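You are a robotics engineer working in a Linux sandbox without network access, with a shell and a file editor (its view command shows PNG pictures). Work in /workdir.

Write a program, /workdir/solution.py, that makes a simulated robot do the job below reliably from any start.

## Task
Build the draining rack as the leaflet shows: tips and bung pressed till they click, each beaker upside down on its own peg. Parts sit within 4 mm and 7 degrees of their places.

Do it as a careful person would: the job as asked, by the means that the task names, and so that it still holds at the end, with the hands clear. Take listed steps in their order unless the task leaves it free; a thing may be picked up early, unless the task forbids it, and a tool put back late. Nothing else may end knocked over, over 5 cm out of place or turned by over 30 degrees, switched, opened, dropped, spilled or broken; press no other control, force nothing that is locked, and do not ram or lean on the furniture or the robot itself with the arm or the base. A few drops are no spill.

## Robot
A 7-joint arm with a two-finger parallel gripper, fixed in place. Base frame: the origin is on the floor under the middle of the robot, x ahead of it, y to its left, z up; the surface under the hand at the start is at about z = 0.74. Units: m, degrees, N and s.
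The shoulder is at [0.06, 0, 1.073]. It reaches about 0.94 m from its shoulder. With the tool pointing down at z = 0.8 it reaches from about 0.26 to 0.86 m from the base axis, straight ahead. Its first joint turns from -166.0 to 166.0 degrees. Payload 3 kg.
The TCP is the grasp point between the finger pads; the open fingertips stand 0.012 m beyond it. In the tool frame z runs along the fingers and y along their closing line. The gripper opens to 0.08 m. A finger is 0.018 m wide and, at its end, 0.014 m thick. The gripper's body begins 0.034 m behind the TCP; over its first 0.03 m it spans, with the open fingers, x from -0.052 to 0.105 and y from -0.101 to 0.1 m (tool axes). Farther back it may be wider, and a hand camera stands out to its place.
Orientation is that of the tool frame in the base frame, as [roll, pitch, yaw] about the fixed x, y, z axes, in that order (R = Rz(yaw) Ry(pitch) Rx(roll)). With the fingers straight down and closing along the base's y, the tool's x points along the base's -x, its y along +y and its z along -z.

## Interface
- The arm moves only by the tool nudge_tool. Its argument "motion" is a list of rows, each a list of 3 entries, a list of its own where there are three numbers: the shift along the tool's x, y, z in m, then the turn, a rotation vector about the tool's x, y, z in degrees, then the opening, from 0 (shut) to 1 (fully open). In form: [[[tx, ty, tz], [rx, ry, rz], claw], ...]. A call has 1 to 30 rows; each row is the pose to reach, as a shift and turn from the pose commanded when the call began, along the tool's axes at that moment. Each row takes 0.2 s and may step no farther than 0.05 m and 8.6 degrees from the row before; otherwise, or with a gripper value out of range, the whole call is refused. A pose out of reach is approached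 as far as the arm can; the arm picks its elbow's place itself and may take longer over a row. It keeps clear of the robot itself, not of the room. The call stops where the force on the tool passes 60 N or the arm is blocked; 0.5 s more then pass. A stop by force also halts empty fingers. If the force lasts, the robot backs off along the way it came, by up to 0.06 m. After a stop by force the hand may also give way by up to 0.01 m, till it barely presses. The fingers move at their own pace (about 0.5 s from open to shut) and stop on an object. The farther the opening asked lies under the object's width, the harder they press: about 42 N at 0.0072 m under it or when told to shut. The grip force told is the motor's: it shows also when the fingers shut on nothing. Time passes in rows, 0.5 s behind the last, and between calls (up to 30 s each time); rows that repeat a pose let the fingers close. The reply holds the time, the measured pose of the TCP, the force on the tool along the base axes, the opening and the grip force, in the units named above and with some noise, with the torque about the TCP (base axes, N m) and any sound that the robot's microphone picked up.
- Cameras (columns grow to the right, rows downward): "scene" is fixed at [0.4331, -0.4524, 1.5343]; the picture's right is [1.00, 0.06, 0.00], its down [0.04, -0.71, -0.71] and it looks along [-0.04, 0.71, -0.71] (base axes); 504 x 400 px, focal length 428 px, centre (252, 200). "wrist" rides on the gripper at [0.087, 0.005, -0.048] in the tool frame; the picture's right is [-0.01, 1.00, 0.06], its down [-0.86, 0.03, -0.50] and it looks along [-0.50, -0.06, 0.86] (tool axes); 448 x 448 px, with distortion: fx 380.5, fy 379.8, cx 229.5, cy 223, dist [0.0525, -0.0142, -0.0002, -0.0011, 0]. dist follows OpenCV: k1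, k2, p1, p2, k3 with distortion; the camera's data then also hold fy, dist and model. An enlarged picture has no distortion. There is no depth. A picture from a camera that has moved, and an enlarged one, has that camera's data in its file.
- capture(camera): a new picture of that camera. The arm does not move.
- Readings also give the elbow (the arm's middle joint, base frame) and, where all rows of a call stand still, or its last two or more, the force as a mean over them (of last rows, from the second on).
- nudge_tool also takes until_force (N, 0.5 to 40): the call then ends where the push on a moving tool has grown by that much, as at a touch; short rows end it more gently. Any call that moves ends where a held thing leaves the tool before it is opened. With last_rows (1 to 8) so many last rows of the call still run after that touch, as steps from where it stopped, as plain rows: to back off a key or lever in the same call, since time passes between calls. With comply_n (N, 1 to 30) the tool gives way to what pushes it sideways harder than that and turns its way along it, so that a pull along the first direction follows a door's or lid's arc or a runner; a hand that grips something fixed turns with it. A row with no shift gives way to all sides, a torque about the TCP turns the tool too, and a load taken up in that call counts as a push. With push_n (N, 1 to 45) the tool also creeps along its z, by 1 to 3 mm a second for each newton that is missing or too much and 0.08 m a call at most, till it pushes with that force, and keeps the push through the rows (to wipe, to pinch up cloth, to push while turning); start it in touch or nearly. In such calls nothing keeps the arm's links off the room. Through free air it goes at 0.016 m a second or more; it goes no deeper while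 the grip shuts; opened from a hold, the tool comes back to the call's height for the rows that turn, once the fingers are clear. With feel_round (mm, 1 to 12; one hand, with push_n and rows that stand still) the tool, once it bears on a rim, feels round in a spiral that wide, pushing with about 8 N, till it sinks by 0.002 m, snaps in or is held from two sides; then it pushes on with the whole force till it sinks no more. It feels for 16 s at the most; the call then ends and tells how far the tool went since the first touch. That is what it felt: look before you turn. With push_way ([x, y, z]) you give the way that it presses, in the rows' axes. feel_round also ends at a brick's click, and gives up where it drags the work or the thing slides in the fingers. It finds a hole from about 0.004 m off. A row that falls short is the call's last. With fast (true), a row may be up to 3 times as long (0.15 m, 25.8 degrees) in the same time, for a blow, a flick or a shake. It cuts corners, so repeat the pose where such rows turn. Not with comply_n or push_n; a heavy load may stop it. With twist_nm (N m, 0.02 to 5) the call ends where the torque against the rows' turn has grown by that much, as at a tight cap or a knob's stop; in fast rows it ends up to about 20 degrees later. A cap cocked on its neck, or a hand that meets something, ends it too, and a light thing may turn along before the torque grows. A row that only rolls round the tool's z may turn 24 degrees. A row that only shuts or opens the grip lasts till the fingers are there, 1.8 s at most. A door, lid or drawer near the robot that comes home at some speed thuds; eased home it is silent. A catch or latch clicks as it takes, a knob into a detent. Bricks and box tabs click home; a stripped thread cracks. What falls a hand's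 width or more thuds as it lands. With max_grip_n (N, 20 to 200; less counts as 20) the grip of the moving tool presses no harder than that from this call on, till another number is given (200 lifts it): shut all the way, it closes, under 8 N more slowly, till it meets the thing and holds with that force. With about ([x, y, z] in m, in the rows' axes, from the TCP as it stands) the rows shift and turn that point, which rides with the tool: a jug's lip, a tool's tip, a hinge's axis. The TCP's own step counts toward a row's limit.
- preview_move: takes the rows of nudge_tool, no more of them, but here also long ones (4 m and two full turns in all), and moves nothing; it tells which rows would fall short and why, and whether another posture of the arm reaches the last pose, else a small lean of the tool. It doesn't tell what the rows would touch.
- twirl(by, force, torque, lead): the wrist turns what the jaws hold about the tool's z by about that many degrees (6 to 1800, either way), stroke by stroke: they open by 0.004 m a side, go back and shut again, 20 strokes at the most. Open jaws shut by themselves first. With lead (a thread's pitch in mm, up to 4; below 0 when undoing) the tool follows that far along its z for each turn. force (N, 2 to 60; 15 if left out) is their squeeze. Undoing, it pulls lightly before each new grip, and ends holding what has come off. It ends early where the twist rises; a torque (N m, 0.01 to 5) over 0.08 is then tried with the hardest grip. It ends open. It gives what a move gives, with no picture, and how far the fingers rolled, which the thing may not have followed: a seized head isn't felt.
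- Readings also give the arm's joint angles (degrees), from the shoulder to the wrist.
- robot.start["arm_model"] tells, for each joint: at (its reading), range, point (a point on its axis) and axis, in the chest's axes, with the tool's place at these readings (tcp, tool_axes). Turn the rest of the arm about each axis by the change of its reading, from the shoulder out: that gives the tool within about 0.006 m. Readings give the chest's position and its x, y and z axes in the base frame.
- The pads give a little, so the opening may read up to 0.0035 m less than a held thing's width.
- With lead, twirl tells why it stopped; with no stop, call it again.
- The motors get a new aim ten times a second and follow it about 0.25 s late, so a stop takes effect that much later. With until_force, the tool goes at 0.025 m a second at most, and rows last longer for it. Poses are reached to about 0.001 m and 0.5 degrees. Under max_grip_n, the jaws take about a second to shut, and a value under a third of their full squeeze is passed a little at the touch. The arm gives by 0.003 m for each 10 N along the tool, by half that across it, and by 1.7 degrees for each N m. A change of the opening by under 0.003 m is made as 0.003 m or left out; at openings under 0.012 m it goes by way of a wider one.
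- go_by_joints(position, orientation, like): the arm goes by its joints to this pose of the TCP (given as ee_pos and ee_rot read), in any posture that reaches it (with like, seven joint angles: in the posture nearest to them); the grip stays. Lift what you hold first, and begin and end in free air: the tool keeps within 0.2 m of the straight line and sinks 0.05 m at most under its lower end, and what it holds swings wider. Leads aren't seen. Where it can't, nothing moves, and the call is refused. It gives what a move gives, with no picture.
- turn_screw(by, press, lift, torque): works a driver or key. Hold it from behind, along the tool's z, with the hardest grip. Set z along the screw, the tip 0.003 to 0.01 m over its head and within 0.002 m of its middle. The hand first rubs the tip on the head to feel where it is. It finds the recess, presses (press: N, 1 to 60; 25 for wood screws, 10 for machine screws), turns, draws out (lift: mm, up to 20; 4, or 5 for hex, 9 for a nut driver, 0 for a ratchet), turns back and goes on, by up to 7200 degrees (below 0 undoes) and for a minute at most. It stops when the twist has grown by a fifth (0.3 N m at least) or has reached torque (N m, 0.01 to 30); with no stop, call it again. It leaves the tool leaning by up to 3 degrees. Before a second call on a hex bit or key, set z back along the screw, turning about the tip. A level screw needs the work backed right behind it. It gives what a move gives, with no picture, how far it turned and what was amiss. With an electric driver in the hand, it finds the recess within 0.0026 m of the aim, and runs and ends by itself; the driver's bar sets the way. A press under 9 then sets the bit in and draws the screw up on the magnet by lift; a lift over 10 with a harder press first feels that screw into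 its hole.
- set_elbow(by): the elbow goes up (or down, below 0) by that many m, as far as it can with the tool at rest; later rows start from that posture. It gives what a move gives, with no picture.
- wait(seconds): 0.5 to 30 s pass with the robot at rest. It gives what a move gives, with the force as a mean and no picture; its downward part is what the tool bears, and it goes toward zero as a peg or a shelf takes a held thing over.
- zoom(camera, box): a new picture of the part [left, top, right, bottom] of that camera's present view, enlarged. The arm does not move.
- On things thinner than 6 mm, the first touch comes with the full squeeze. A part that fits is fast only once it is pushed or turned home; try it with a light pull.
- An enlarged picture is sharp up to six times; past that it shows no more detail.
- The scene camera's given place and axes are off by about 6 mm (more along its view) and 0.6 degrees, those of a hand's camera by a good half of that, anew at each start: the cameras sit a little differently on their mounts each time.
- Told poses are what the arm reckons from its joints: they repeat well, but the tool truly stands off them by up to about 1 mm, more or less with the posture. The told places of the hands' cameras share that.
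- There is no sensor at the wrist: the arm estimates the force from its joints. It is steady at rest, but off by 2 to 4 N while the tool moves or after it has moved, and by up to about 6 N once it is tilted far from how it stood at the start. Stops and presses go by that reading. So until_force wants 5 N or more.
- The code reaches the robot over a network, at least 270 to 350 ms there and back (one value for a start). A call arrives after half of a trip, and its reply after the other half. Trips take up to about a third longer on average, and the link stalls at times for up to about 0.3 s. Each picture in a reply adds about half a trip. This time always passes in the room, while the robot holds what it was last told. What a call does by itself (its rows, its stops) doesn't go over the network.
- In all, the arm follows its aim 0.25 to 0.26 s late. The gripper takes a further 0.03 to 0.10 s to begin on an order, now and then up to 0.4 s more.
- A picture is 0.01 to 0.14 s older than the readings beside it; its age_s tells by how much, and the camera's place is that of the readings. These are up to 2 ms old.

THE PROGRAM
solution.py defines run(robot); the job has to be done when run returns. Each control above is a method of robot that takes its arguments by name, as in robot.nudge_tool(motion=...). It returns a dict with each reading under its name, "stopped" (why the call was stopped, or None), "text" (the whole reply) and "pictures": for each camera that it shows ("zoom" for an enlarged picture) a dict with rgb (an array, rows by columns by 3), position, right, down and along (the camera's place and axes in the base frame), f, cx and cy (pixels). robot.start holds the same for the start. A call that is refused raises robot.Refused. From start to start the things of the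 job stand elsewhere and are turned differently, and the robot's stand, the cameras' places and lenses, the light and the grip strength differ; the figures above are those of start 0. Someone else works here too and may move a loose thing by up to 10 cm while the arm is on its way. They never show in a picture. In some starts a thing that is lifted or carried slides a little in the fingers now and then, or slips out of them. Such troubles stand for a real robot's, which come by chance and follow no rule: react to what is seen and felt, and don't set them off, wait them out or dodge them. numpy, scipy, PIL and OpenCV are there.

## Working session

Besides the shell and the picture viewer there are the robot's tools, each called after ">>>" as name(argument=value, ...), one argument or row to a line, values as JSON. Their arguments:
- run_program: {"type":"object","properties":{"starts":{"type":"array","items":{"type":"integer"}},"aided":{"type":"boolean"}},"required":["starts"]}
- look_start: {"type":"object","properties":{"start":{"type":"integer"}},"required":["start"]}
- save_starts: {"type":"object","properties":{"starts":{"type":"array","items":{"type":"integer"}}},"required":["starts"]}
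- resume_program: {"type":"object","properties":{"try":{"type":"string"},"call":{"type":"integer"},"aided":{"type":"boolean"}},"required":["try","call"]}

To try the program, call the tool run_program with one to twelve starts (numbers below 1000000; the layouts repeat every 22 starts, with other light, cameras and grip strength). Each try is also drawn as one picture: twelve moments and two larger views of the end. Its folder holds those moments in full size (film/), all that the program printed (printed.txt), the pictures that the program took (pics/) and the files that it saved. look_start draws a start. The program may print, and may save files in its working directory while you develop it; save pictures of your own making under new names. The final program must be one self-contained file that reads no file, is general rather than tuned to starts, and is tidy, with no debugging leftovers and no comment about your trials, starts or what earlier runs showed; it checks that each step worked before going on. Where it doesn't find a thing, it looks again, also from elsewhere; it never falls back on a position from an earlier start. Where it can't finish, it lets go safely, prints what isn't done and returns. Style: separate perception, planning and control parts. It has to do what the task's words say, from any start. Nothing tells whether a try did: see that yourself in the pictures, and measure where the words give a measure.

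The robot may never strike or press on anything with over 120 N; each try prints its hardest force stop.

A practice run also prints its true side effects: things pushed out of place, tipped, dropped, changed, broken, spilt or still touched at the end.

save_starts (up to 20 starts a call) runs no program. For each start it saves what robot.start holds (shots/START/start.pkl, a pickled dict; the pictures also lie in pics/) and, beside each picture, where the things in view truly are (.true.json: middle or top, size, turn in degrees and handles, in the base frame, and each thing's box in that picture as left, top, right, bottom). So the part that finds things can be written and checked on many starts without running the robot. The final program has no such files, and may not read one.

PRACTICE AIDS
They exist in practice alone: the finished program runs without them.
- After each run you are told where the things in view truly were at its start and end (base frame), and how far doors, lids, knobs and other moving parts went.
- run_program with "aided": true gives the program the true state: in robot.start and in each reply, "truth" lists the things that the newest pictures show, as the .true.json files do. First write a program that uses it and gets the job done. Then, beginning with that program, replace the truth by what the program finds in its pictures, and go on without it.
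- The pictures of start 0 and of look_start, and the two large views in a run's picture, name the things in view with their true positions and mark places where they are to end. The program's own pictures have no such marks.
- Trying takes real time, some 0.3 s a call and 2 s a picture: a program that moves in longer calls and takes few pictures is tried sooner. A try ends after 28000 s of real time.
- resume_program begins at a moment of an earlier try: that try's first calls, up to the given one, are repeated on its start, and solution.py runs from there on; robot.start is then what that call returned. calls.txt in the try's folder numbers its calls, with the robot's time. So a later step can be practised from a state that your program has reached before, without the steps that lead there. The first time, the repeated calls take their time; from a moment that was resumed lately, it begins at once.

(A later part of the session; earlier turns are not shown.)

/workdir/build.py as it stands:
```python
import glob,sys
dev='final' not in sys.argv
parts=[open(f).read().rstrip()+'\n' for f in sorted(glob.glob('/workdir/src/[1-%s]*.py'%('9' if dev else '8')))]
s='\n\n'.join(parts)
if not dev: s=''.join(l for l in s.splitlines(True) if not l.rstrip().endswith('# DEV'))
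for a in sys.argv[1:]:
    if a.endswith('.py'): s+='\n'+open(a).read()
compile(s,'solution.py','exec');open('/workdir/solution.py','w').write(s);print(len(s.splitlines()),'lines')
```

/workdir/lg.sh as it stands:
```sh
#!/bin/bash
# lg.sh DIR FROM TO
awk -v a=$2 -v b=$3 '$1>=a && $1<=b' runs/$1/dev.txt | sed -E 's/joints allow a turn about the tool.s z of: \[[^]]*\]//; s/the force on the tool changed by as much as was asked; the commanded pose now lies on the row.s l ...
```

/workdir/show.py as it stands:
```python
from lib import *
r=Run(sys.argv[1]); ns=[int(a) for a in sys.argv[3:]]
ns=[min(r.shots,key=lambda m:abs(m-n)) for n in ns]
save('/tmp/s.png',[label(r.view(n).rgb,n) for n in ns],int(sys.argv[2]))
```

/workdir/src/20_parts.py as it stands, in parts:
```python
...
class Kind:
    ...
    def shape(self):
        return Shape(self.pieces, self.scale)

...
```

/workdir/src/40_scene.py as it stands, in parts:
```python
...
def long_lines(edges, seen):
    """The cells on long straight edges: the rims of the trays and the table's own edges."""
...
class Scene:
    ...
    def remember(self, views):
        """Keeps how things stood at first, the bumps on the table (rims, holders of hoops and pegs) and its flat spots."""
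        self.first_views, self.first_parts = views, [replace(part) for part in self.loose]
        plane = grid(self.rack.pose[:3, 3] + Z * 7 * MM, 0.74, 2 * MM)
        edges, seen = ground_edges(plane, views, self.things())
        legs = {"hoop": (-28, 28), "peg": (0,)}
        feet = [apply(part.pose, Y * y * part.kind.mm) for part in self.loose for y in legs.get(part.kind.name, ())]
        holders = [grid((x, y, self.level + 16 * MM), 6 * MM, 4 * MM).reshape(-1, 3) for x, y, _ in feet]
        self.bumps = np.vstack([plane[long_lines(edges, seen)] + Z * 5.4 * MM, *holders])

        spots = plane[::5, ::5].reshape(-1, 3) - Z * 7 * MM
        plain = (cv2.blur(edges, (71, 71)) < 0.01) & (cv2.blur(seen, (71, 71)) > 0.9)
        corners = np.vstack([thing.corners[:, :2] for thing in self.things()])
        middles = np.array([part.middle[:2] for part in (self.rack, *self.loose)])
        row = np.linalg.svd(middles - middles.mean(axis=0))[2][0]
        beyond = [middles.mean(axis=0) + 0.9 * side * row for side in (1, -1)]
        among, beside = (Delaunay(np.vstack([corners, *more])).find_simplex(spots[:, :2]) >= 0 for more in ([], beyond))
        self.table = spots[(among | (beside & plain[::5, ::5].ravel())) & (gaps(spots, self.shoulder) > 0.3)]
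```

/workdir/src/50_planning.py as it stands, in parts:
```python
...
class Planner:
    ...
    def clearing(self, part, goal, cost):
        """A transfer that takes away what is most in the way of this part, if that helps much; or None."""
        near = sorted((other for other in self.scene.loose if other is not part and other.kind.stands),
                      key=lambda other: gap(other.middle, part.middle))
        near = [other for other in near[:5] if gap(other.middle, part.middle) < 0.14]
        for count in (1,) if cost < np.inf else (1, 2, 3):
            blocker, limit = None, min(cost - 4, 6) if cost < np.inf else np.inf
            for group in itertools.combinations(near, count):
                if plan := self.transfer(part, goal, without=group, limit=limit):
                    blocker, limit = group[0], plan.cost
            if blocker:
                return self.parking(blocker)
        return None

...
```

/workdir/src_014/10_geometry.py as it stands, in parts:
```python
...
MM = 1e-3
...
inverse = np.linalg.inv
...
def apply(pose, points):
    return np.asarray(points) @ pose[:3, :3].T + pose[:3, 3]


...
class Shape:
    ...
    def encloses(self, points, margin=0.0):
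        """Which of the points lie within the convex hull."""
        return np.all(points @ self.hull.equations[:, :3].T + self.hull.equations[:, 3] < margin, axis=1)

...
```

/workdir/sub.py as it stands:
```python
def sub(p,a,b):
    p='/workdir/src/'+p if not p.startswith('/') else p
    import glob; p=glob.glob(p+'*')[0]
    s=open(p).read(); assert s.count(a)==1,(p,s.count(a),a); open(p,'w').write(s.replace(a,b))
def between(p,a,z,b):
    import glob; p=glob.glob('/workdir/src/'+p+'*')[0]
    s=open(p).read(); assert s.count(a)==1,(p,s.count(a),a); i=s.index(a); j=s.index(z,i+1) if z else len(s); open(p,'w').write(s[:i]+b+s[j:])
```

View /tmp/s.png

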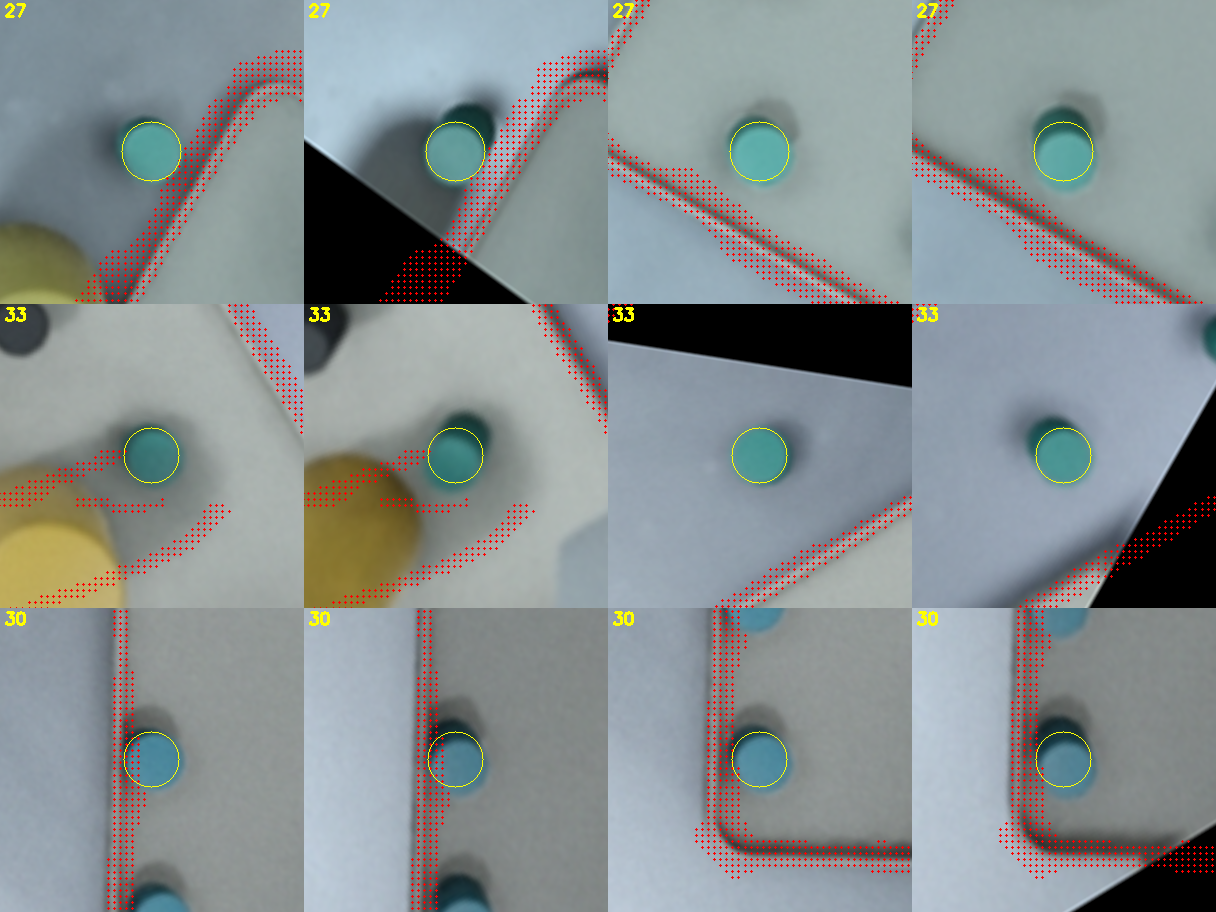

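```bash
cd /workdir && python3 - <<'E'
from sub import *
sub('50','''        for count in (1,) if cost < np.inf else (1, 2, 3):
            blocker, limit = None, min(cost - 4, 6) if cost < np.inf else np.inf
''','''        for count in range(1, 2 + (cost > 12) + (cost > 20)):
            blocker, limit = None, min(cost - 4, 0.6 * cost)
''')
sub('40','''        self.bumps = np.vstack([plane[long_lines(edges, seen)] + Z * 5.4 * MM, *holders])
''','''        rims = plane[long_lines(edges, seen)] + Z * 5.4 * MM
        for part in self.loose:
            rims = rims[~part.shape.encloses(apply(inverse(part.pose), rims), 0.5 * MM)]
        self.bumps = np.vstack([rims, *holders])
''')
E
(python3 t_plan.py runs/014_start{23,24,25,26,27,28} > /tmp/a.txt 2>&1 &  python3 t_plan.py runs/014_start{29,30,32,33,35} > /tmp/b.txt 2>&1; wait); cat /tmp/a.txt /tmp/b.txt; python3 build.py
```

```text
start23 DISH 3.6 BUNG 6.6 GRATE 2.6p20 HOOP 1.2 3.5 2.6 POT 5.9p30 INSERT 0.9 PEG 0.2 0.0 0.1 0.0 TIP 0.9 1.1 1.4 4.0p20h17 BEAKER 0.0 1.8p10 0.1 0.0 10s
start24 DISH 3.3 BUNG 2.2 GRATE 0.2 HOOP 1.1 2.1 2.1 POT 0.1 INSERT 0.0 PEG 0.1 0.0 0.0 0.0 TIP park:beaker0.0 0.9 1.9 park:beaker0.5 3.1p10h17 3.4p10h17 BEAKER 0.0 0.0 8.0p40 0.0 17s
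start25 DISH 9.1w BUNG 2.0 GRATE 1.1 HOOP 1.1 3.4 2.6 POT 0.1 INSERT 0.9 PEG 0.1 0.0 0.1 0.0 TIP 1.4 1.2 2.6h17 6.7p10h17 BEAKER 0.0 0.0 0.0 0.0 5s
start26 DISH 6.9p10w BUNG 2.4 GRATE 2.0 HOOP <tip 17> park:tip6.8p10h20 0.4 2.2 2.1 POT 0.0 INSERT 0.0 PEG 0.0 0.0 0.4 0.0 TIP 0.9 1.1 1.9p10 4.0p10 BEAKER 0.1 7.2p30 0.0 0.0 20s
start27 DISH 3.6 BUNG park:beaker0.0 3.5p10 GRATE 0.2 HOOP 1.1 2.1 2.1 POT 0.1 INSERT 0.0 PEG 0.2 0.1 0.1 0.0 TIP 1.0 3.6 3.8p20h17 park:beaker0.0 6.5h15x BEAKER 0.0 4.7p30 0.0 0.1 16s
start28 DISH 7.6p10w BUNG 3.3p10 GRATE 0.1 HOOP 1.1 3.4 2.5 POT 0.2 INSERT 0.9 PEG 0.0 0.1 0.0 0.0 TIP 1.0 7.9p20h20 park:beaker0.1 3.2 park:beaker0.0 1.0 BEAKER 0.1 0.0 1.0p10 0.0 11s
start29 DISH 5.7p10 BUNG 3.3p10 GRATE 1.0p10 HOOP 1.3 3.6 2.7 POT 0.0 INSERT 0.9 PEG 0.0 0.1 0.1 0.0 TIP 0.9 2.8h18 park:beaker0.0 2.3h17 3.6p10h18 BEAKER 0.0 0.0 0.1 0.9p10 8s
start30 DISH 9.0p10w BUNG 1.0 GRATE 3.5 HOOP 0.6 2.9 2.8 POT 0.0 INSERT 1.0 PEG 0.0 0.0 0.1 0.0 TIP 4.6h15x 9.1p10h22 10.6p10h22 park:beaker0.1 1.8 BEAKER 0.2 0.0 0.9p10 0.1 14s
start32 DISH 1.1 BUNG park:pot0.1 park:beaker0.1 1.0 GRATE 2.0 HOOP 1.2 2.2 2.2 POT 0.2 INSERT 0.0 PEG 0.1 0.0 0.1 0.0 TIP 1.1 2.7p10 5.8p10h20 6.4h20 BEAKER 0.0 1.0p10 0.2 0.0 11s
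start33 DISH 3.2 BUNG 3.2 GRATE 0.3 HOOP 1.1 2.6 2.6 POT 0.4 INSERT 0.9 PEG 0.0 0.0 0.1 0.9p10 TIP 1.0 1.0 2.7h18 park:beaker0.0 9.0p10h22 BEAKER 0.0 0.0 0.1 0.0 12s
start35 DISH 4.6w BUNG 1.1 GRATE 1.0 HOOP 0.3 2.1 2.1 POT 0.1 INSERT 0.0 PEG 0.0 0.0 0.0 0.0 TIP 1.1 0.9 1.2 park:beaker0.0 0.9 BEAKER 0.1 0.0 0.0 0.8p10 6s
2151 lines
```

>>> run_program(
  starts=[44,45,47,48,49,50,51,52,53,55,56,36],
)

```text
start 44: the program ran to its end; ended at 1053 s after 528 calls; force stops 0; side effects: none; picture: runs/020_start44/film.png
truly, at the start (base frame, m): rack base middle [0.451, 0.34, 0.756], turned -46.0 degrees; plate hoop middle [0.579, 0.137, 0.789], turned -70.0 degrees; plate hoop middle [0.596, 0.09, 0.789], turned -70.0 degrees; plate hoop middle [0.612, 0.044, 0.789], turned -70.0 degrees; cup peg middle [0.679, 0.146, 0.793], turned -126.0 degrees; blue beaker middle [0.376, 0.806, 0.774], turned -2.0 degrees; cup peg middle [0.665, 0.085, 0.793], turned -163.0 degrees; yellow beaker middle [0.231, 0.596, 0.778], turned -15.0 degrees; cup peg middle [0.685, 0.055, 0.793], turned -160.0 degrees; red beaker middle [0.36, 0.656, 0.778], turned -171.0 degrees; cup peg middle [0.709, -0.033, 0.793], turned 72.0 degrees; green beaker middle [0.245, 0.68, 0.778], turned 10.0 degrees; chopstick pot middle [0.319, 0.591, 0.783], turned 91.0 degrees; pot insert middle [0.636, -0.053, 0.795], turned -141.0 degrees; sponge dish middle [0.506, 0.022, 0.756], turned -89.0 degrees; dish grate middle [0.541, -0.069, 0.762], turned -16.0 degrees
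truly, at the end (base frame, m): rack base middle [0.451, 0.34, 0.756], turned -46.0 degrees; plate hoop middle [0.322, 0.412, 0.801], turned -46.0 degrees; plate hoop middle [0.347, 0.384, 0.802], turned 135.0 degrees; plate hoop middle [0.372, 0.359, 0.801], turned 134.0 degrees; blue beaker middle [0.405, 0.454, 0.83], turned -158.0 degrees; yellow beaker middle [0.457, 0.399, 0.83], turned -42.0 degrees; red beaker middle [0.51, 0.343, 0.83], turned 160.0 degrees; green beaker middle [0.564, 0.287, 0.83], turned -21.0 degrees; chopstick pot middle [0.411, 0.318, 0.795], turned 91.0 degrees; pot insert middle [0.412, 0.318, 0.811], turned -105.0 degrees; sponge dish middle [0.473, 0.253, 0.768], turned 133.0 degrees; dish grate middle [0.473, 0.253, 0.778], turned 134.0 degrees; drain bung middle [0.518, 0.207, 0.769], turned -140.0 degrees; leaflet middle [0.64, 0.518, 0.872], turned -57.0 degrees; parts tray middle [0.593, 0.036, 0.75], turned -70.0 degrees
The rack is built.
real 1536 s, cpu 168 s, 528 calls

start 45: the program ran to its end; ended at 1105 s after 567 calls; force stops 1, the hardest at 61 N; side effects: none; picture: runs/020_start45/film.png
truly, at the start (base frame, m): rack base middle [0.467, 0.45, 0.753], turned -49.0 degrees; plate hoop middle [0.569, 0.239, 0.786], turned -39.0 degrees; plate hoop middle [0.606, 0.209, 0.786], turned -39.0 degrees; plate hoop middle [0.643, 0.178, 0.786], turned -39.0 degrees; cup peg middle [0.647, 0.284, 0.789], turned -6.0 degrees; red beaker middle [0.278, 0.721, 0.774], turned -18.0 degrees; cup peg middle [0.674, 0.258, 0.79], turned -39.0 degrees; yellow beaker middle [0.379, 0.766, 0.774], turned 4.0 degrees; cup peg middle [0.718, 0.222, 0.79], turned -39.0 degrees; blue beaker middle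 [0.359, 0.689, 0.774], turned 26.0 degrees; cup peg middle [0.748, 0.17, 0.789], turned 28.0 degrees; green beaker middle [0.224, 0.782, 0.774], turned 81.0 degrees; chopstick pot middle [0.243, 0.849, 0.78], turned -84.0 degrees; pot insert middle [0.68, 0.143, 0.791], turned -64.0 degrees; sponge dish middle [0.543, 0.143, 0.753], turned -129.0 degrees; dish grate middle [0.625, 0.07, 0.759], turned -153.0 degrees
truly, at the end (base frame, m): rack base middle [0.467, 0.449, 0.753], turned -49.0 degrees; plate hoop middle [0.345, 0.524, 0.797], turned -49.0 degrees; plate hoop middle [0.368, 0.497, 0.797], turned -49.0 degrees; plate hoop middle [0.392, 0.471, 0.797], turned -48.0 degrees; red beaker middle [0.426, 0.563, 0.825], turned -157.0 degrees; yellow beaker middle [0.476, 0.508, 0.825], turned -122.0 degrees; blue beaker middle [0.525, 0.45, 0.825], turned 38.0 degrees; green beaker middle [0.574, 0.393, 0.825], turned 48.0 degrees; chopstick pot middle [0.427, 0.43, 0.792], turned 6.0 degrees; pot insert middle [0.428, 0.43, 0.806], turned -33.0 degrees; sponge dish middle [0.485, 0.365, 0.765], turned 131.0 degrees; dish grate middle [0.485, 0.366, 0.774], turned -48.0 degrees; drain bung middle [0.526, 0.318, 0.766], turned -121.0 degrees; leaflet middle [0.692, 0.584, 0.87], turned -50.0 degrees; parts tray middle [0.631, 0.163, 0.747], turned -39.0 degrees
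Setback at the bung: the beaker is no longer where it was
Setback at the hoop: the arm was stopped: stopped in row 5: the held thing left the tool; the commanded pose is now the measured one
The rack is built.
real 1691 s, cpu 187 s, 567 calls

start 47: the program ran to its end; ended at 571 s after 294 calls; force stops 0; side effects: none; picture: runs/020_start47/film.png
truly, at the start (base frame, m): rack base middle [0.538, -0.036, 0.763], turned -100.0 degrees; plate hoop middle [0.504, -0.267, 0.794], turned -84.0 degrees; plate hoop middle [0.509, -0.314, 0.794], turned -84.0 degrees; plate hoop middle [0.515, -0.36, 0.794], turned -84.0 degrees; cup peg middle [0.58, -0.288, 0.798], turned 59.0 degrees; red beaker middle [0.704, 0.411, 0.784], turned -130.0 degrees; cup peg middle [0.568, -0.335, 0.798], turned 109.0 degrees; yellow beaker middle [0.62, 0.381, 0.784], turned 131.0 degrees; cup peg middle [0.614, -0.368, 0.798], turned 98.0 degrees; blue beaker middle [0.799, 0.313, 0.779], turned -57.0 degrees; cup peg middle [0.627, -0.426, 0.798], turned -16.0 degrees; green beaker middle [0.586, 0.294, 0.784], turned -120.0 degrees; chopstick pot middle [0.527, 0.238, 0.789], turned -76.0 degrees; pot insert middle [0.55, -0.45, 0.8], turned 110.0 degrees; sponge dish middle [0.429, -0.296, 0.763], turned -85.0 degrees; dish grate middle [0.42, -0.461, 0.768], turned 9.0 degrees
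truly, at the end (base frame, m): rack base middle [0.538, -0.036, 0.763], turned -100.0 degrees; plate hoop middle [0.504, -0.267, 0.794], turned -84.0 degrees; plate hoop middle [0.509, -0.314, 0.794], turned -84.0 degrees; plate hoop middle [0.515, -0.36, 0.794], turned -84.0 degrees; cup peg middle [0.58, -0.288, 0.798], turned 59.0 degrees; red beaker middle [0.704, 0.411, 0.784], turned -130.0 degrees; cup peg middle [0.568, -0.335, 0.798], turned 109.0 degrees; yellow beaker middle [0.62, 0.381, 0.784], turned 131.0 degrees; cup peg middle [0.614, -0.368, 0.798], turned 98.0 degrees; blue beaker middle [0.799, 0.313, 0.779], turned -57.0 degrees; cup peg middle [0.627, -0.426, 0.798], turned -16.0 degrees; green beaker middle [0.586, 0.294, 0.784], turned -120.0 degrees; chopstick pot middle [0.527, 0.238, 0.789], turned -76.0 degrees; pot insert middle [0.55, -0.45, 0.8], turned 110.0 degrees; sponge dish middle [0.485, -0.101, 0.774], turned -100.0 degrees; dish grate middle [0.42, -0.461, 0.768], turned 9.0 degrees
Setback at the bung: the arm was stopped: stopped in row 21: the held thing left the tool; the commanded pose is now the measured one
Setback at the bung: the bung is no longer where it was
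Setback at the bung: a bung is nowhere to be seen
Setback at the bung: a bung is nowhere to be seen
Setback at the bung: a bung is nowhere to be seen
Setback at the bung: a bung is nowhere to be seen
Setback at the bung: a bung is nowhere to be seen
Stopping: the bung can't be fitted
Not done: bung 1 of 1, grate 1 of 1, hoop 1 of 3, hoop 2 of 3, hoop 3 of 3, pot 1 of 1, insert 1 of 1, peg 1 of 4, peg 2 of 4, peg 3 of 4, peg 4 of 4, tip 1 of 4, tip 2 of 4, tip 3 of 4, tip 4 of 4, beaker 1 of 4, beaker 2 of 4, beaker 3 of 4, beaker 4 of 4
real 970 s, cpu 156 s, 294 calls

start 48: the program ran to its end; ended at 1031 s after 539 calls; force stops 0; side effects: none; picture: runs/020_start48/film.png
truly, at the start (base frame, m): rack base middle [0.535, 0.122, 0.762], turned -87.0 degrees; plate hoop middle [0.539, -0.111, 0.797], turned -78.0 degrees; plate hoop middle [0.549, -0.161, 0.797], turned -78.0 degrees; plate hoop middle [0.56, -0.212, 0.797], turned -78.0 degrees; cup peg middle [0.643, -0.08, 0.801], turned -116.0 degrees; yellow beaker middle [0.62, 0.377, 0.785], turned 139.0 degrees; cup peg middle [0.639, -0.165, 0.802], turned -78.0 degrees; red beaker middle [0.73, 0.556, 0.781], turned 161.0 degrees; cup peg middle [0.652, -0.226, 0.802], turned -78.0 degrees; green beaker middle [0.632, 0.51, 0.785], turned -47.0 degrees; cup peg middle [0.647, -0.263, 0.801], turned -179.0 degrees; blue beaker middle [0.533, 0.52, 0.785], turned -64.0 degrees; chopstick pot middle [0.53, 0.42, 0.791], turned 164.0 degrees; pot insert middle [0.566, -0.273, 0.803], turned 66.0 degrees; sponge dish middle [0.442, -0.169, 0.762], turned -112.0 degrees; dish grate middle [0.448, -0.264, 0.768], turned 9.0 degrees
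truly, at the end (base frame, m): rack base middle [0.535, 0.122, 0.762], turned -87.0 degrees; plate hoop middle [0.483, 0.267, 0.81], turned -88.0 degrees; plate hoop middle [0.485, 0.229, 0.81], turned -88.0 degrees; plate hoop middle [0.487, 0.19, 0.81], turned -87.0 degrees; yellow beaker middle [0.576, 0.245, 0.84], turned 107.0 degrees; red beaker middle [0.58, 0.165, 0.84], turned -129.0 degrees; green beaker middle [0.584, 0.085, 0.84], turned -83.0 degrees; blue beaker middle [0.589, 0.004, 0.84], turned -109.0 degrees; chopstick pot middle [0.489, 0.133, 0.803], turned 147.0 degrees; pot insert middle [0.489, 0.133, 0.819], turned 108.0 degrees; sponge dish middle [0.495, 0.04, 0.775], turned 93.0 degrees; dish grate middle [0.495, 0.04, 0.785], turned 93.0 degrees; drain bung middle [0.497, -0.027, 0.776], turned 62.0 degrees; leaflet middle [0.825, 0.157, 0.878], turned -94.0 degrees; parts tray middle [0.539, -0.218, 0.756], turned -78.0 degrees
Setback at the tip: the tip is no longer where it was
The rack is built.
real 1583 s, cpu 180 s, 539 calls

start 49: the program ran to its end; ended at 554 s after 228 calls; force stops 0; side effects: none; picture: runs/020_start49/film.png
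truly, at the start (base frame, m): rack base middle [0.548, 0.336, 0.751], turned -51.0 degrees; plate hoop middle [0.635, 0.134, 0.785], turned -57.0 degrees; plate hoop middle [0.662, 0.092, 0.785], turned -57.0 degrees; plate hoop middle [0.689, 0.05, 0.785], turned -57.0 degrees; cup peg middle [0.695, 0.155, 0.788], turned 123.0 degrees; red beaker middle [0.381, 0.644, 0.773], turned -7.0 degrees; cup peg middle [0.734, 0.136, 0.788], turned 45.0 degrees; blue beaker middle [0.443, 0.79, 0.769], turned -42.0 degrees; cup peg middle [0.777, 0.069, 0.789], turned -57.0 degrees; yellow beaker middle [0.228, 0.501, 0.769], turned 116.0 degrees; cup peg middle [0.793, 0.035, 0.788], turned -13.0 degrees; green beaker middle [0.365, 0.496, 0.773], turned -147.0 degrees; chopstick pot middle [0.482, 0.578, 0.779], turned -89.0 degrees; pot insert middle [0.728, -0.001, 0.79], turned -61.0 degrees; sponge dish middle [0.567, 0.056, 0.751], turned 14.0 degrees; dish grate middle [0.652, -0.048, 0.757], turned -31.0 degrees
truly, at the end (base frame, m): rack base middle [0.544, 0.34, 0.751], turned -52.0 degrees; red beaker middle [0.381, 0.644, 0.773], turned -7.0 degrees; blue beaker middle [0.443, 0.79, 0.769], turned -42.0 degrees; yellow beaker middle [0.228, 0.501, 0.769], turned 116.0 degrees; green beaker middle [0.358, 0.325, 0.769], turned -152.0 degrees; chopstick pot middle [0.482, 0.578, 0.779], turned -89.0 degrees; sponge dish middle [0.557, 0.252, 0.763], turned -52.0 degrees; peg tip middle [0.307, 0.687, 0.746], turned -129.0 degrees; peg tip middle [0.245, 0.592, 0.746], turned 44.0 degrees; peg tip middle [0.243, 0.658, 0.746], turned -90.0 degrees; peg tip middle [0.273, 0.449, 0.742], turned 50.0 degrees; drain bung middle [0.128, 0.765, 0.745],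 turned 45.0 degrees; parts tray middle [0.357, 0.603, 0.74], turned -60.0 degrees
Setback at the bung: the bung doesn't go into its seat
Setback at the bung: there is no room to grip the bung
Setback at the bung: there is no room to grip the bung
Setback at the bung: there is no room to grip the bung
Setback at the bung: there is no room to grip the bung
Setback at the bung: there is no room to grip the bung
Setback at the bung: there is no room to grip the bung
Stopping: the bung can't be fitted
Not done: bung 1 of 1, grate 1 of 1, hoop 1 of 3, hoop 2 of 3, hoop 3 of 3, pot 1 of 1, insert 1 of 1, peg 1 of 4, peg 2 of 4, peg 3 of 4, peg 4 of 4, tip 1 of 4, tip 2 of 4, tip 3 of 4, tip 4 of 4, beaker 1 of 4, beaker 2 of 4, beaker 3 of 4, beaker 4 of 4
real 1026 s, cpu 140 s, 228 calls

start 50: the program ran to its end; ended at 1061 s after 543 calls; force stops 1, the hardest at 60 N; side effects: none; picture: runs/020_start50/film.png
truly, at the start (base frame, m): rack base middle [0.458, 0.292, 0.753], turned -159.0 degrees; plate hoop middle [0.629, 0.164, 0.786], turned -57.0 degrees; plate hoop middle [0.655, 0.124, 0.786], turned -57.0 degrees; plate hoop middle [0.682, 0.084, 0.786], turned -57.0 degrees; cup peg middle [0.703, 0.199, 0.79], turned -57.0 degrees; green beaker middle [0.224, 0.544, 0.775], turned -141.0 degrees; cup peg middle [0.735, 0.151, 0.79], turned -57.0 degrees; red beaker middle [0.223, 0.644, 0.775], turned -136.0 degrees; cup peg middle [0.776, 0.126, 0.789], turned 114.0 degrees; blue beaker middle [0.366, 0.762, 0.771], turned 58.0 degrees; cup peg middle [0.797, 0.054, 0.79], turned -57.0 degrees; yellow beaker middle [0.11, 0.541, 0.771], turned -77.0 degrees; chopstick pot middle [0.274, 0.705, 0.78], turned -25.0 degrees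; pot insert middle [0.689, -0.01, 0.791], turned -58.0 degrees; sponge dish middle [0.564, 0.064, 0.753], turned -75.0 degrees; dish grate middle [0.613, -0.045, 0.759], turned -56.0 degrees
truly, at the end (base frame, m): rack base middle [0.458, 0.292, 0.753], turned -159.0 degrees; plate hoop middle [0.57, 0.381, 0.798], turned 21.0 degrees; plate hoop middle [0.537, 0.368, 0.798], turned 21.0 degrees; plate hoop middle [0.504, 0.356, 0.798], turned 21.0 degrees; green beaker middle [0.579, 0.292, 0.825], turned -102.0 degrees; red beaker middle [0.51, 0.265, 0.825], turned 176.0 degrees; blue beaker middle [0.439, 0.239, 0.825], turned 83.0 degrees; yellow beaker middle [0.37, 0.211, 0.825], turned -129.0 degrees; chopstick pot middle [0.454, 0.336, 0.792], turned -103.0 degrees; pot insert middle [0.454, 0.336, 0.807], turned 110.0 degrees; sponge dish middle [0.374, 0.305, 0.765], turned 21.0 degrees; dish grate middle [0.375, 0.305, 0.774], turned 21.0 degrees; drain bung middle [0.315, 0.282, 0.766], turned -2.0 degrees; parts tray middle [0.666, 0.072, 0.748], turned -57.0 degrees; leaflet middle [0.618, 0.595, 0.871], turned -57.0 degrees
The rack is built.
real 1570 s, cpu 170 s, 543 calls

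start 51: the program ran to its end; ended at 1039 s after 560 calls; force stops 0; side effects: none; picture: runs/020_start51/film.png
truly, at the start (base frame, m): rack base middle [0.464, 0.18, 0.764], turned -92.0 degrees; plate hoop middle [0.517, -0.041, 0.797], turned -83.0 degrees; plate hoop middle [0.522, -0.089, 0.797], turned -83.0 degrees; plate hoop middle [0.528, -0.136, 0.797], turned -83.0 degrees; cup peg middle [0.598, -0.043, 0.801], turned -83.0 degrees; yellow beaker middle [0.548, 0.549, 0.786], turned 117.0 degrees; cup peg middle [0.605, -0.1, 0.801], turned -83.0 degrees; red beaker middle [0.456, 0.616, 0.786], turned 74.0 degrees; cup peg middle [0.601, -0.132, 0.8], turned -99.0 degrees; green beaker middle [0.582, 0.465, 0.786], turned 10.0 degrees; cup peg middle [0.621, -0.195, 0.8], turned 2.0 degrees; blue beaker middle [0.657, 0.583, 0.782], turned -147.0 degrees; chopstick pot middle [0.283, 0.588, 0.787], turned -147.0 degrees; pot insert middle [0.565, -0.209, 0.802], turned -68.0 degrees; sponge dish middle [0.417, -0.129, 0.764], turned 5.0 degrees; dish grate middle [0.429, -0.224, 0.77], turned -70.0 degrees
truly, at the end (base frame, m): rack base middle [0.464, 0.18, 0.764], turned -92.0 degrees; plate hoop middle [0.427, 0.317, 0.808], turned -92.0 degrees; plate hoop middle [0.426, 0.282, 0.808], turned -92.0 degrees; plate hoop middle [0.425, 0.247, 0.808], turned -92.0 degrees; yellow beaker middle [0.513, 0.29, 0.836], turned 107.0 degrees; red beaker middle [0.509, 0.216, 0.836], turned 32.0 degrees; green beaker middle [0.508, 0.141, 0.836], turned -34.0 degrees; blue beaker middle [0.507, 0.067, 0.836], turned -143.0 degrees; chopstick pot middle [0.422, 0.192, 0.803], turned 169.0 degrees; pot insert middle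 [0.423, 0.192, 0.818], turned -21.0 degrees; sponge dish middle [0.42, 0.107, 0.776], turned 88.0 degrees; dish grate middle [0.421, 0.107, 0.786], turned 88.0 degrees; drain bung middle [0.417, 0.045, 0.777], turned 40.0 degrees; leaflet middle [0.793, 0.245, 0.882], turned -79.0 degrees; parts tray middle [0.509, -0.14, 0.759], turned -83.0 degrees
Setback at the grate: the grate is no longer where it was
The rack is built.
real 1544 s, cpu 163 s, 560 calls

start 52: the program ran to its end; ended at 1069 s after 554 calls; force stops 0; side effects: none; picture: runs/020_start52/film.png
truly, at the start (base frame, m): rack base middle [0.558, 0.265, 0.747], turned -88.0 degrees; plate hoop middle [0.606, 0.036, 0.778], turned -99.0 degrees; plate hoop middle [0.599, -0.011, 0.778], turned -99.0 degrees; plate hoop middle [0.591, -0.057, 0.778], turned -99.0 degrees; cup peg middle [0.683, 0.011, 0.783], turned -99.0 degrees; red beaker middle [0.546, 0.507, 0.768], turned 64.0 degrees; cup peg middle [0.689, -0.026, 0.782], turned -145.0 degrees; blue beaker middle [0.546, 0.596, 0.768], turned -163.0 degrees; cup peg middle [0.666, -0.101, 0.783], turned -99.0 degrees; green beaker middle [0.532, 0.671, 0.768], turned -130.0 degrees; cup peg middle [0.657, -0.157, 0.783], turned -99.0 degrees; yellow beaker middle [0.46, 0.532, 0.768], turned 170.0 degrees; chopstick pot middle [0.429, 0.667, 0.773], turned 177.0 degrees; pot insert middle [0.615, -0.163, 0.787], turned -2.0 degrees; sponge dish middle [0.483, -0.022, 0.747], turned -110.0 degrees; dish grate middle [0.492, -0.125, 0.752], turned 41.0 degrees
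truly, at the end (base frame, m): rack base middle [0.558, 0.265, 0.747], turned -88.0 degrees; plate hoop middle [0.512, 0.398, 0.79], turned -88.0 degrees; plate hoop middle [0.514, 0.363, 0.79], turned -88.0 degrees; plate hoop middle [0.515, 0.328, 0.79], turned -88.0 degrees; red beaker middle [0.598, 0.377, 0.817], turned 110.0 degrees; blue beaker middle [0.601, 0.303, 0.817], turned -180.0 degrees; green beaker middle [0.603, 0.231, 0.817], turned 175.0 degrees; yellow beaker middle [0.606, 0.155, 0.817], turned 153.0 degrees; chopstick pot middle [0.516, 0.275, 0.784], turned 149.0 degrees; pot insert middle [0.516, 0.275, 0.799], turned 38.0 degrees; sponge dish middle [0.52, 0.19, 0.758], turned -88.0 degrees; dish grate middle [0.519, 0.191, 0.767], turned 92.0 degrees; drain bung middle [0.522, 0.129, 0.759], turned -101.0 degrees; leaflet middle [0.831, 0.191, 0.864], turned -79.0 degrees; parts tray middle [0.572, -0.057, 0.741], turned -99.0 degrees
The rack is built.
real 1605 s, cpu 181 s, 554 calls

start 53: the program ran to its end; ended at 1026 s after 527 calls; force stops 0; side effects: none; picture: runs/020_start53/film.png
truly, at the start (base frame, m): rack base middle [0.417, 0.346, 0.754], turned -39.0 degrees; plate hoop middle [0.58, 0.194, 0.789], turned -34.0 degrees; plate hoop middle [0.622, 0.165, 0.789], turned -34.0 degrees; plate hoop middle [0.665, 0.136, 0.789], turned -34.0 degrees; cup peg middle [0.638, 0.26, 0.794], turned -34.0 degrees; cup peg middle [0.69, 0.225, 0.794], turned -34.0 degrees; yellow beaker middle [0.069, 0.616, 0.777], turned -106.0 degrees; cup peg middle [0.718, 0.195, 0.792], turned 122.0 degrees; green beaker middle [0.343, 0.594, 0.777], turned -81.0 degrees; cup peg middle [0.798, 0.135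, 0.792], turned -114.0 degrees; red beaker middle [0.168, 0.642, 0.777], turned 14.0 degrees; chopstick pot middle [0.216, 0.703, 0.783], turned 20.0 degrees; pot insert middle [0.724, 0.083, 0.795], turned -93.0 degrees; sponge dish middle [0.568, 0.076, 0.754], turned -136.0 degrees; dish grate middle [0.646, 0.019, 0.76], turned -168.0 degrees; peg tip middle [0.269, 0.508, 0.749], turned 36.0 degrees
truly, at the end (base frame, m): rack base middle [0.417, 0.346, 0.754], turned -39.0 degrees; plate hoop middle [0.276, 0.404, 0.801], turned -40.0 degrees; plate hoop middle [0.305, 0.38, 0.801], turned -40.0 degrees; plate hoop middle [0.335, 0.356, 0.801], turned -40.0 degrees; cup peg middle [0.355, 0.46, 0.806], turned -5.0 degrees; blue beaker middle [0.354, 0.459, 0.831], turned 85.0 degrees; yellow beaker middle [0.417, 0.408, 0.831], turned -153.0 degrees; green beaker middle [0.479, 0.357, 0.831], turned -124.0 degrees; red beaker middle [0.542, 0.306, 0.831], turned -21.0 degrees; chopstick pot middle [0.379, 0.319, 0.795], turned 27.0 degrees; pot insert middle [0.38, 0.318, 0.811], turned -55.0 degrees; sponge dish middle [0.451, 0.26, 0.766], turned 141.0 degrees; dish grate middle [0.451, 0.259, 0.777], turned -39.0 degrees; drain bung middle [0.503, 0.217, 0.767], turned 48.0 degrees; leaflet middle [0.653, 0.544, 0.87], turned -50.0 degrees; parts tray middle [0.654, 0.118, 0.748], turned -34.0 degrees
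The rack is built.
real 1588 s, cpu 176 s, 527 calls

start 55: the program ran to its end; ended at 1073 s after 546 calls; force stops 0; side effects: none; picture: runs/020_start55/film.png
truly, at the start (base frame, m): rack base middle [0.323, 0.466, 0.753], turned 53.0 degrees; plate hoop middle [0.582, 0.41, 0.785], turned -34.0 degrees; plate hoop middle [0.621, 0.384, 0.785], turned -34.0 degrees; plate hoop middle [0.66, 0.358, 0.785], turned -34.0 degrees; cup peg middle [0.614, 0.463, 0.788], turned 120.0 degrees; yellow beaker middle [0.11, 0.67, 0.774], turned 54.0 degrees; cup peg middle [0.67, 0.454, 0.788], turned 114.0 degrees; green beaker middle [0.135, 0.756, 0.774], turned -124.0 degrees; cup peg middle [0.728, 0.407, 0.789], turned -34.0 degrees; blue beaker middle [0.197, 0.736, 0.774], turned 106.0 degrees; cup peg middle [0.749, 0.38, 0.788], turned 67.0 degrees; red beaker middle [0.064, 0.789, 0.774], turned 158.0 degrees; chopstick pot middle [0.016, 0.709, 0.779], turned -76.0 degrees; pot insert middle [0.725, 0.331, 0.79], turned 159.0 degrees; sponge dish middle [0.552, 0.315, 0.753], turned -106.0 degrees; dish grate middle [0.648, 0.248, 0.759], turned -169.0 degrees
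truly, at the end (base frame, m): rack base middle [0.325, 0.465, 0.753], turned 54.0 degrees; plate hoop middle [0.279, 0.333, 0.796], turned 54.0 degrees; plate hoop middle [0.3, 0.361, 0.796], turned 53.0 degrees; plate hoop middle [0.321, 0.389, 0.796], turned 54.0 degrees; yellow beaker middle [0.226, 0.402, 0.823], turned 40.0 degrees; green beaker middle [0.27, 0.462, 0.823], turned -145.0 degrees; blue beaker middle [0.313, 0.519, 0.823], turned 106.0 degrees; red beaker middle [0.355, 0.578, 0.823], turned 127.0 degrees; chopstick pot middle [0.353, 0.431, 0.791], turned -4.0 degrees; pot insert middle [0.352, 0.431, 0.805], turned -170.0 degrees; sponge dish middle [0.402, 0.499, 0.764], turned -127.0 degrees; dish grate middle [0.402, 0.5, 0.774], turned -127.0 degrees; drain bung middle [0.438, 0.548, 0.765], turned -58.0 degrees; parts tray middle [0.651, 0.341, 0.747], turned -34.0 degrees; leaflet middle [0.471, 0.778, 0.871], turned -27.0 degrees
Setback at the pot: the pot is no longer where it was
The rack is built.
real 1585 s, cpu 164 s, 545 calls

start 56: the program ran to its end; ended at 1062 s after 538 calls; force stops 2, the hardest at 60 N; side effects: none; picture: runs/020_start56/film.png
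truly, at the start (base frame, m): rack base middle [0.505, 0.377, 0.756], turned -55.0 degrees; plate hoop middle [0.669, 0.127, 0.789], turned -67.0 degrees; plate hoop middle [0.687, 0.081, 0.789], turned -67.0 degrees; plate hoop middle [0.706, 0.036, 0.789], turned -67.0 degrees; cup peg middle [0.749, 0.148, 0.793], turned -67.0 degrees; blue beaker middle [0.433, 0.59, 0.777], turned -160.0 degrees; cup peg middle [0.772, 0.094, 0.793], turned -67.0 degrees; yellow beaker middle [0.332, 0.673, 0.777], turned 159.0 degrees; cup peg middle [0.794, 0.04, 0.793], turned -67.0 degrees; red beaker middle [0.42, 0.742, 0.773], turned -33.0 degrees; cup peg middle [0.823, -0.035, 0.792], turned 92.0 degrees; green beaker middle [0.245, 0.662, 0.777], turned -96.0 degrees; chopstick pot middle [0.312, 0.577, 0.783], turned 148.0 degrees; pot insert middle [0.769, -0.023, 0.794], turned -82.0 degrees; sponge dish middle [0.59, 0.085, 0.756], turned -156.0 degrees; dish grate middle [0.68, -0.061, 0.761], turned 178.0 degrees
truly, at the end (base frame, m): rack base middle [0.506, 0.377, 0.756], turned -54.0 degrees; plate hoop middle [0.39, 0.464, 0.8], turned -54.0 degrees; plate hoop middle [0.412, 0.435, 0.8], turned -54.0 degrees; plate hoop middle [0.433, 0.406, 0.8], turned -54.0 degrees; blue beaker middle [0.476, 0.494, 0.829], turned 53.0 degrees; yellow beaker middle [0.521, 0.432, 0.829], turned 124.0 degrees; red beaker middle [0.565, 0.372, 0.829], turned -60.0 degrees; green beaker middle [0.611, 0.312, 0.829], turned -137.0 degrees; chopstick pot middle [0.465, 0.362, 0.795], turned -109.0 degrees; pot insert middle [0.465, 0.361, 0.81], turned -39.0 degrees; sponge dish middle [0.517, 0.29, 0.767], turned -54.0 degrees; dish grate middle [0.517, 0.288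, 0.777], turned -53.0 degrees; drain bung middle [0.553, 0.239, 0.768], turned 147.0 degrees; leaflet middle [0.716, 0.53, 0.873], turned -61.0 degrees; parts tray middle [0.689, 0.027, 0.75], turned -68.0 degrees
Setback at the pot: the pot is no longer where it was
The rack is built.
real 1630 s, cpu 167 s, 538 calls

start 36: the program ran to its end; ended at 997 s after 519 calls; force stops 0; side effects: none; picture: runs/020_start36/film.png
truly, at the start (base frame, m): rack base middle [0.483, 0.301, 0.747], turned -146.0 degrees; plate hoop middle [0.659, 0.18, 0.782], turned -55.0 degrees; plate hoop middle [0.688, 0.138, 0.782], turned -55.0 degrees; plate hoop middle [0.718, 0.095, 0.782], turned -55.0 degrees; cup peg middle [0.738, 0.22, 0.786], turned -55.0 degrees; green beaker middle [0.494, 0.575, 0.769], turned -137.0 degrees; cup peg middle [0.773, 0.169, 0.786], turned -55.0 degrees; red beaker middle [0.329, 0.674, 0.769], turned -111.0 degrees; cup peg middle [0.799, 0.145, 0.785], turned 13.0 degrees; blue beaker middle [0.505, 0.77, 0.765], turned 130.0 degrees; cup peg middle [0.843, 0.067, 0.786], turned -55.0 degrees; yellow beaker middle [0.385, 0.559, 0.769], turned 137.0 degrees; chopstick pot middle [0.414, 0.641, 0.776], turned -98.0 degrees; pot insert middle [0.781, 0.031, 0.787], turned 69.0 degrees; sponge dish middle [0.603, 0.089, 0.747], turned 27.0 degrees; dish grate middle [0.667, 0.001, 0.753], turned -42.0 degrees
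truly, at the end (base frame, m): rack base middle [0.483, 0.3, 0.747], turned -146.0 degrees; plate hoop middle [0.579, 0.421, 0.794], turned 34.0 degrees; plate hoop middle [0.547, 0.399, 0.794], turned 35.0 degrees; plate hoop middle [0.516, 0.378, 0.794], turned 34.0 degrees; green beaker middle [0.61, 0.329, 0.824], turned -152.0 degrees; red beaker middle [0.543, 0.284, 0.824], turned -152.0 degrees; blue beaker middle [0.477, 0.239, 0.824], turned 53.0 degrees; yellow beaker middle [0.411, 0.193, 0.824], turned 111.0 degrees; chopstick pot middle [0.468, 0.345, 0.788], turned -152.0 degrees; pot insert middle [0.467, 0.344, 0.804], turned 110.0 degrees; sponge dish middle [0.392, 0.292, 0.759], turned 34.0 degrees; dish grate middle [0.392, 0.293, 0.769], turned 34.0 degrees; drain bung middle [0.336, 0.255, 0.76], turned 38.0 degrees; parts tray middle [0.701, 0.082, 0.741], turned -55.0 degrees; leaflet middle [0.704, 0.568, 0.863], turned -57.0 degrees
Setback at the tip: the tip is no longer where it was
The rack is built.
real 1548 s, cpu 178 s, 519 calls
```

```bash
cd /workdir && ls runs | grep 020 | tr '\n' ' ' && grep -n "TAKE\|PRINT\|SEARCH\|found bung\|SEATED" runs/020_start47/dev.txt | cut -c1-170 | head -40; echo; grep -n "TAKE\|PRINT\|SEARCH\|found bung\|SEATED" runs/020_start49/dev.txt | cut -c1-170 | head -40
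```

```text
020_start36 020_start44 020_start45 020_start47 020_start48 020_start49 020_start50 020_start51 020_start52 020_start53 020_start55 020_start56 30: 39 found bung [724.  265.2 761.9] score 0.62>0.63 tilt 1 flip 0.77
56: 52 found bung [724.  265.1 762.4] score 0.64>0.64 tilt 2 flip 0.78
71: 52 TAKE dish [ 429.1 -296.3  761.4] Seat tilt 1>0 cost 9.8 pitch 0 w 2 real 638
93: 72 SEATED dish 0 True q 0.66 [ 0.7 -0.5  0.3] tilt 0.2
94: 72 TAKE bung [724.  265.1 762.4] Seat tilt 2>0 cost 2.0 pitch 0 w 20 real 680
105: 83 PRINT Setback at the bung: the arm was stopped: stopped in row 21: the held thing left the tool; the commanded pose is now the measured one
108: 85 SEARCH_NEAR [ 532.6 -129.5  824.2]
114: 93 found bung [ 566.9 -103.2  793. ] score 0.23>0.33 tilt 166 flip 1.10
116: 93 TAKE bung [ 566.9 -103.2  793. ] Spot tilt 166>114 cost 7.7 pitch 148 w 20 real 716
123: 99 PRINT Setback at the bung: the bung is no longer where it was
125:100 SEARCH_NEAR [ 566.9 -103.2  793. ]
132:108 SEARCH_EVERYWHERE
151:138 SEARCH_EVERYWHERE
170:168 PRINT Setback at the bung: a bung is nowhere to be seen
172:169 SEARCH_EVERYWHERE
191:199 PRINT Setback at the bung: a bung is nowhere to be seen
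193:200 SEARCH_EVERYWHERE
212:230 PRINT Setback at the bung: a bung is nowhere to be seen
214:231 SEARCH_EVERYWHERE
233:261 PRINT Setback at the bung: a bung is nowhere to be seen
235:262 SEARCH_EVERYWHERE
254:292 PRINT Setback at the bung: a bung is nowhere to be seen
255:292 PRINT Stopping: the bung can't be fitted
258:294 PRINT Not done: bung 1 of 1, grate 1 of 1, hoop 1 of 3, hoop 2 of 3, hoop 3 of 3, pot 1 of 1, insert 1 of 1, peg 1 of 4, peg 2 of 4, peg 3 of 4, peg 4 of 4, tip 1

31: 41 found bung [401.7 543.2 750.9] score 0.64>0.68 tilt 0 flip 0.75
55: 52 found bung [401.7 543.1 750.9] score 0.67>0.67 tilt 0 flip 0.77
71: 52 TAKE dish [566.3  54.9 751.5] Seat tilt 1>0 cost 2.9 pitch 0 w 56 real 647
93: 72 SEATED dish 0 True q 0.75 [ 0.5 -0.2  0.3] tilt 0.2
94: 72 TAKE beaker [365.6 495.4 773.1] Spot tilt 0>0 cost 0.0 pitch 0 w 50 real 695
114: 92 TAKE bung [401.7 543.1 750.9] Seat tilt 0>0 cost 3.5 pitch 10 w 21 real 724
175:138 PRINT Setback at the bung: the bung doesn't go into its seat
184:145 SEARCH_NEAR [378.4 524.9 751.5]
190:153 found bung [384.2 540.2 749.1] score 0.67>0.68 tilt 94 flip 0.83
192:153 TAKE bung [384.2 540.2 749.1] Spot tilt 94>90 cost 3.2 pitch 100 w 21 real 900
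209:170 SEARCH_NEAR [129.  765.6 745.4]
216:179 found bung [128.7 764.4 745.2] score 0.66>0.66 tilt 90 flip 0.74
218:179 PRINT Setback at the bung: there is no room to grip the bung
220:180 SEARCH_NEAR [128.7 764.4 745.2]
227:189 found bung [128.7 764.4 745.1] score 0.67>0.67 tilt 90 flip 0.76
229:189 PRINT Setback at the bung: there is no room to grip the bung
231:190 SEARCH_NEAR [128.7 764.4 745.1]
237:198 found bung [128.6 764.5 745. ] score 0.68>0.68 tilt 90 flip 0.77
239:198 PRINT Setback at the bung: there is no room to grip the bung
241:199 SEARCH_NEAR [128.6 764.5 745. ]
248:208 found bung [128.8 764.4 745.2] score 0.67>0.67 tilt 90 flip 0.77
250:208 PRINT Setback at the bung: there is no room to grip the bung
252:209 SEARCH_NEAR [128.8 764.4 745.2]
258:217 found bung [128.6 764.5 745.2] score 0.66>0.67 tilt 89 flip 0.73
260:217 PRINT Setback at the bung: there is no room to grip the bung
262:218 SEARCH_NEAR [128.6 764.5 745.2]
268:226 found bung [128.7 764.5 745.2] score 0.68>0.68 tilt 90 flip 0.75
270:226 PRINT Setback at the bung: there is no room to grip the bung
271:226 PRINT Stopping: the bung can't be fitted
274:228 PRINT Not done: bung 1 of 1, grate 1 of 1, hoop 1 of 3, hoop 2 of 3, hoop 3 of 3, pot 1 of 1, insert 1 of 1, peg 1 of 4, peg 2 of 4, peg 3 of 4, peg 4 of 4, tip 1
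```

```bash
cd /workdir && ./lg.sh 020_start47 72 108 | cut -c1-200; python3 show.py 020_start47 4 79 82 87 89 91 93 95 99
```

```text
 72 rack [-0. 0.4 -0.2] [0. -0. -0.] q 0.72 s 0.98
 72 update dish True 2 [0. 0.5 0. ] [0.1 -0.2 -0.1] q 0.66 z 14.3 tilt 0.2
 72 SEATED dish 0 True q 0.66 [0.7 -0.5 0.3] tilt 0.2
 72 TAKE bung [724. 265.1 762.4] Seat tilt 2>0 cost 2.0 pitch 0 w 20 real 680
 73 > nudge 12 t199 [656.7 268.9 925.8] F [0. -0.5 0.8] w11.2 g0 j3 15
 75 > nudge 12 t203 [723.7 265.3 818.4] F [-0.1 0.3 -0.1] w28.1 g0 j3 24
 76 update bung True 2 [-0. -0. -0.1] [-0.9 1.2 -0.3] q 0.84 z 4.1 tilt 0.9
 77 > nudge 4 t205 [724.1 266. 793.7] F [-0.6 -0.2 0.4] w28.1 g0 j3 23
 78 > nudge 6 {'until_force': 8} t207 [724.1 265.6 774.1] F [-0.7 0.9 1.4] w28.1 g0 j3 22
 79 update bung True 3 [-0.1 -0.1 0.2] [-0.1 0.4 -0.2] q 0.82 z 4.3 tilt 0.8
 80 > nudge 2 {'max_grip_n': 200} t209 [724.2 265.6 774.4] F [0. 0.6 0.7] w18.2 g62 j3 22
 81 > nudge 5 t211 [723.8 265.5 804.1] F [-0.3 -0.9 -0.7] w18.2 g62 j3 23
 82 hand bung 0 w 18.2 r 0.86 | [-0.2 -0.6 -0.1] [0. -0. -0.] q 0.78 | [-0.2 -0.6 -0.1] [0. -0. -0.] q 0.78 | [-0.4 -0.6 0. ] [0.1 -0.1 -0. ] q 0.79
 83 > nudge 25 t217 [533.2 -129.3 836.1] F [-0.1 0.2 -0.2] w0.0 g45 j3 -4 stopped in row 21: the held thing left the tool
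 83 PRINT Setback at the bung: the arm was stopped: stopped in row 21: the held thing left the tool; the commanded pose is now the measured one
 84 > nudge 2 t218 [533.2 -129.3 836.3] F [-0.1 0.4 0. ] w29.0 g0 j3 -4
 85 > nudge 6 t220 [532.9 -129.6 876.5] F [0.9 0.7 -1.1] w29.0 g0 j3 -5
 85 SEARCH_NEAR [532.6 -129.5 824.2]
 86 > nudge 11 t223 [548.8 -117.8 992.2] F [0.5 -1. 0.4] w29.0 g0 j3 -7
 88 > nudge 13 t228 [506.5 -87. 987.8] F [-0.4 -0.4 -0.9] w29.0 g0 j3 -7
 90 > nudge 13 t232 [486. -148. 987.1] F [-0.2 0.5 -0.4] w29.0 g0 j3 -13
 92 > go_by 0 t235 [542.4 -178.4 987.4] F [-0.1 -0.1 -1.2] w29.0 g0 j3 -16
 93 rack [0.3 0. -0.5] [0. -0. 0.1] q 0.67 s 3.27
 93 found bung [566.9 -103.2 793. ] score 0.23>0.33 tilt 166 flip 1.10
 93 missing [] level 747.1 scale 0.937 [33. 79.5 -120.6 142.2]
 93 TAKE bung [566.9 -103.2 793. ] Spot tilt 166>114 cost 7.7 pitch 148 w 20 real 716
 94 > go_by 0 t244 [566.7 -85.6 968.5] F [-1. -0.2 -0.7] w29.0 g0 j3 -9
 96 > nudge 18 t249 [517.9 -57.2 956.1] F [1. 0.5 0.4] w29.0 g0 j3 -9
 98 > nudge 15 t254 [565.4 -104.8 849.1] F [0.1 0.1 1.8] w29.0 g0 j3 -1
 99 unconfirmed bung [566.7 -103.2 794.1] q 0.21 s 2.39
 99 update bung False 3 [0. 0. 0.] [0. 0. 0.] q 0.34 z 33.1 tilt 165.5
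 99 unconfirmed bung [566.5 -102.8 793.6] q 0.21 s 0.74
 99 PRINT Setback at the bung: the bung is no longer where it was
100 > nudge 6 t256 [565.4 -105.4 889.3] F [1. -1.7 -0.9] w29.0 g0 j3 -3
100 SEARCH_NEAR [566.9 -103.2 793. ]
101 > nudge 26 t262 [582.7 -90.9 991.8] F [0.3 -0.3 0.3] w29.0 g0 j3 -13
103 > go_by 0 t266 [538.6 -62.5 986.9] F [-0.6 -0.7 -0.3] w29.0 g0 j3 -11
105 > go_by 0 t269 [522.1 -124.5 987.1] F [-0.3 1.6 -0.2] w29.0 g0 j3 -14
107 > go_by 0 t273 [580. -151.2 987.3] F [-0.7 -0.6 0.9] w29.0 g0 j3 -0
108 rack [0. -0.1 -0. ] [0. -0. -0.] q 0.69 s 3.54
108 missing ['bung'] level 747.1 scale 0.937 [33. 79.5 -120.6 142.2]
108 SEARCH_EVERYWHERE
```

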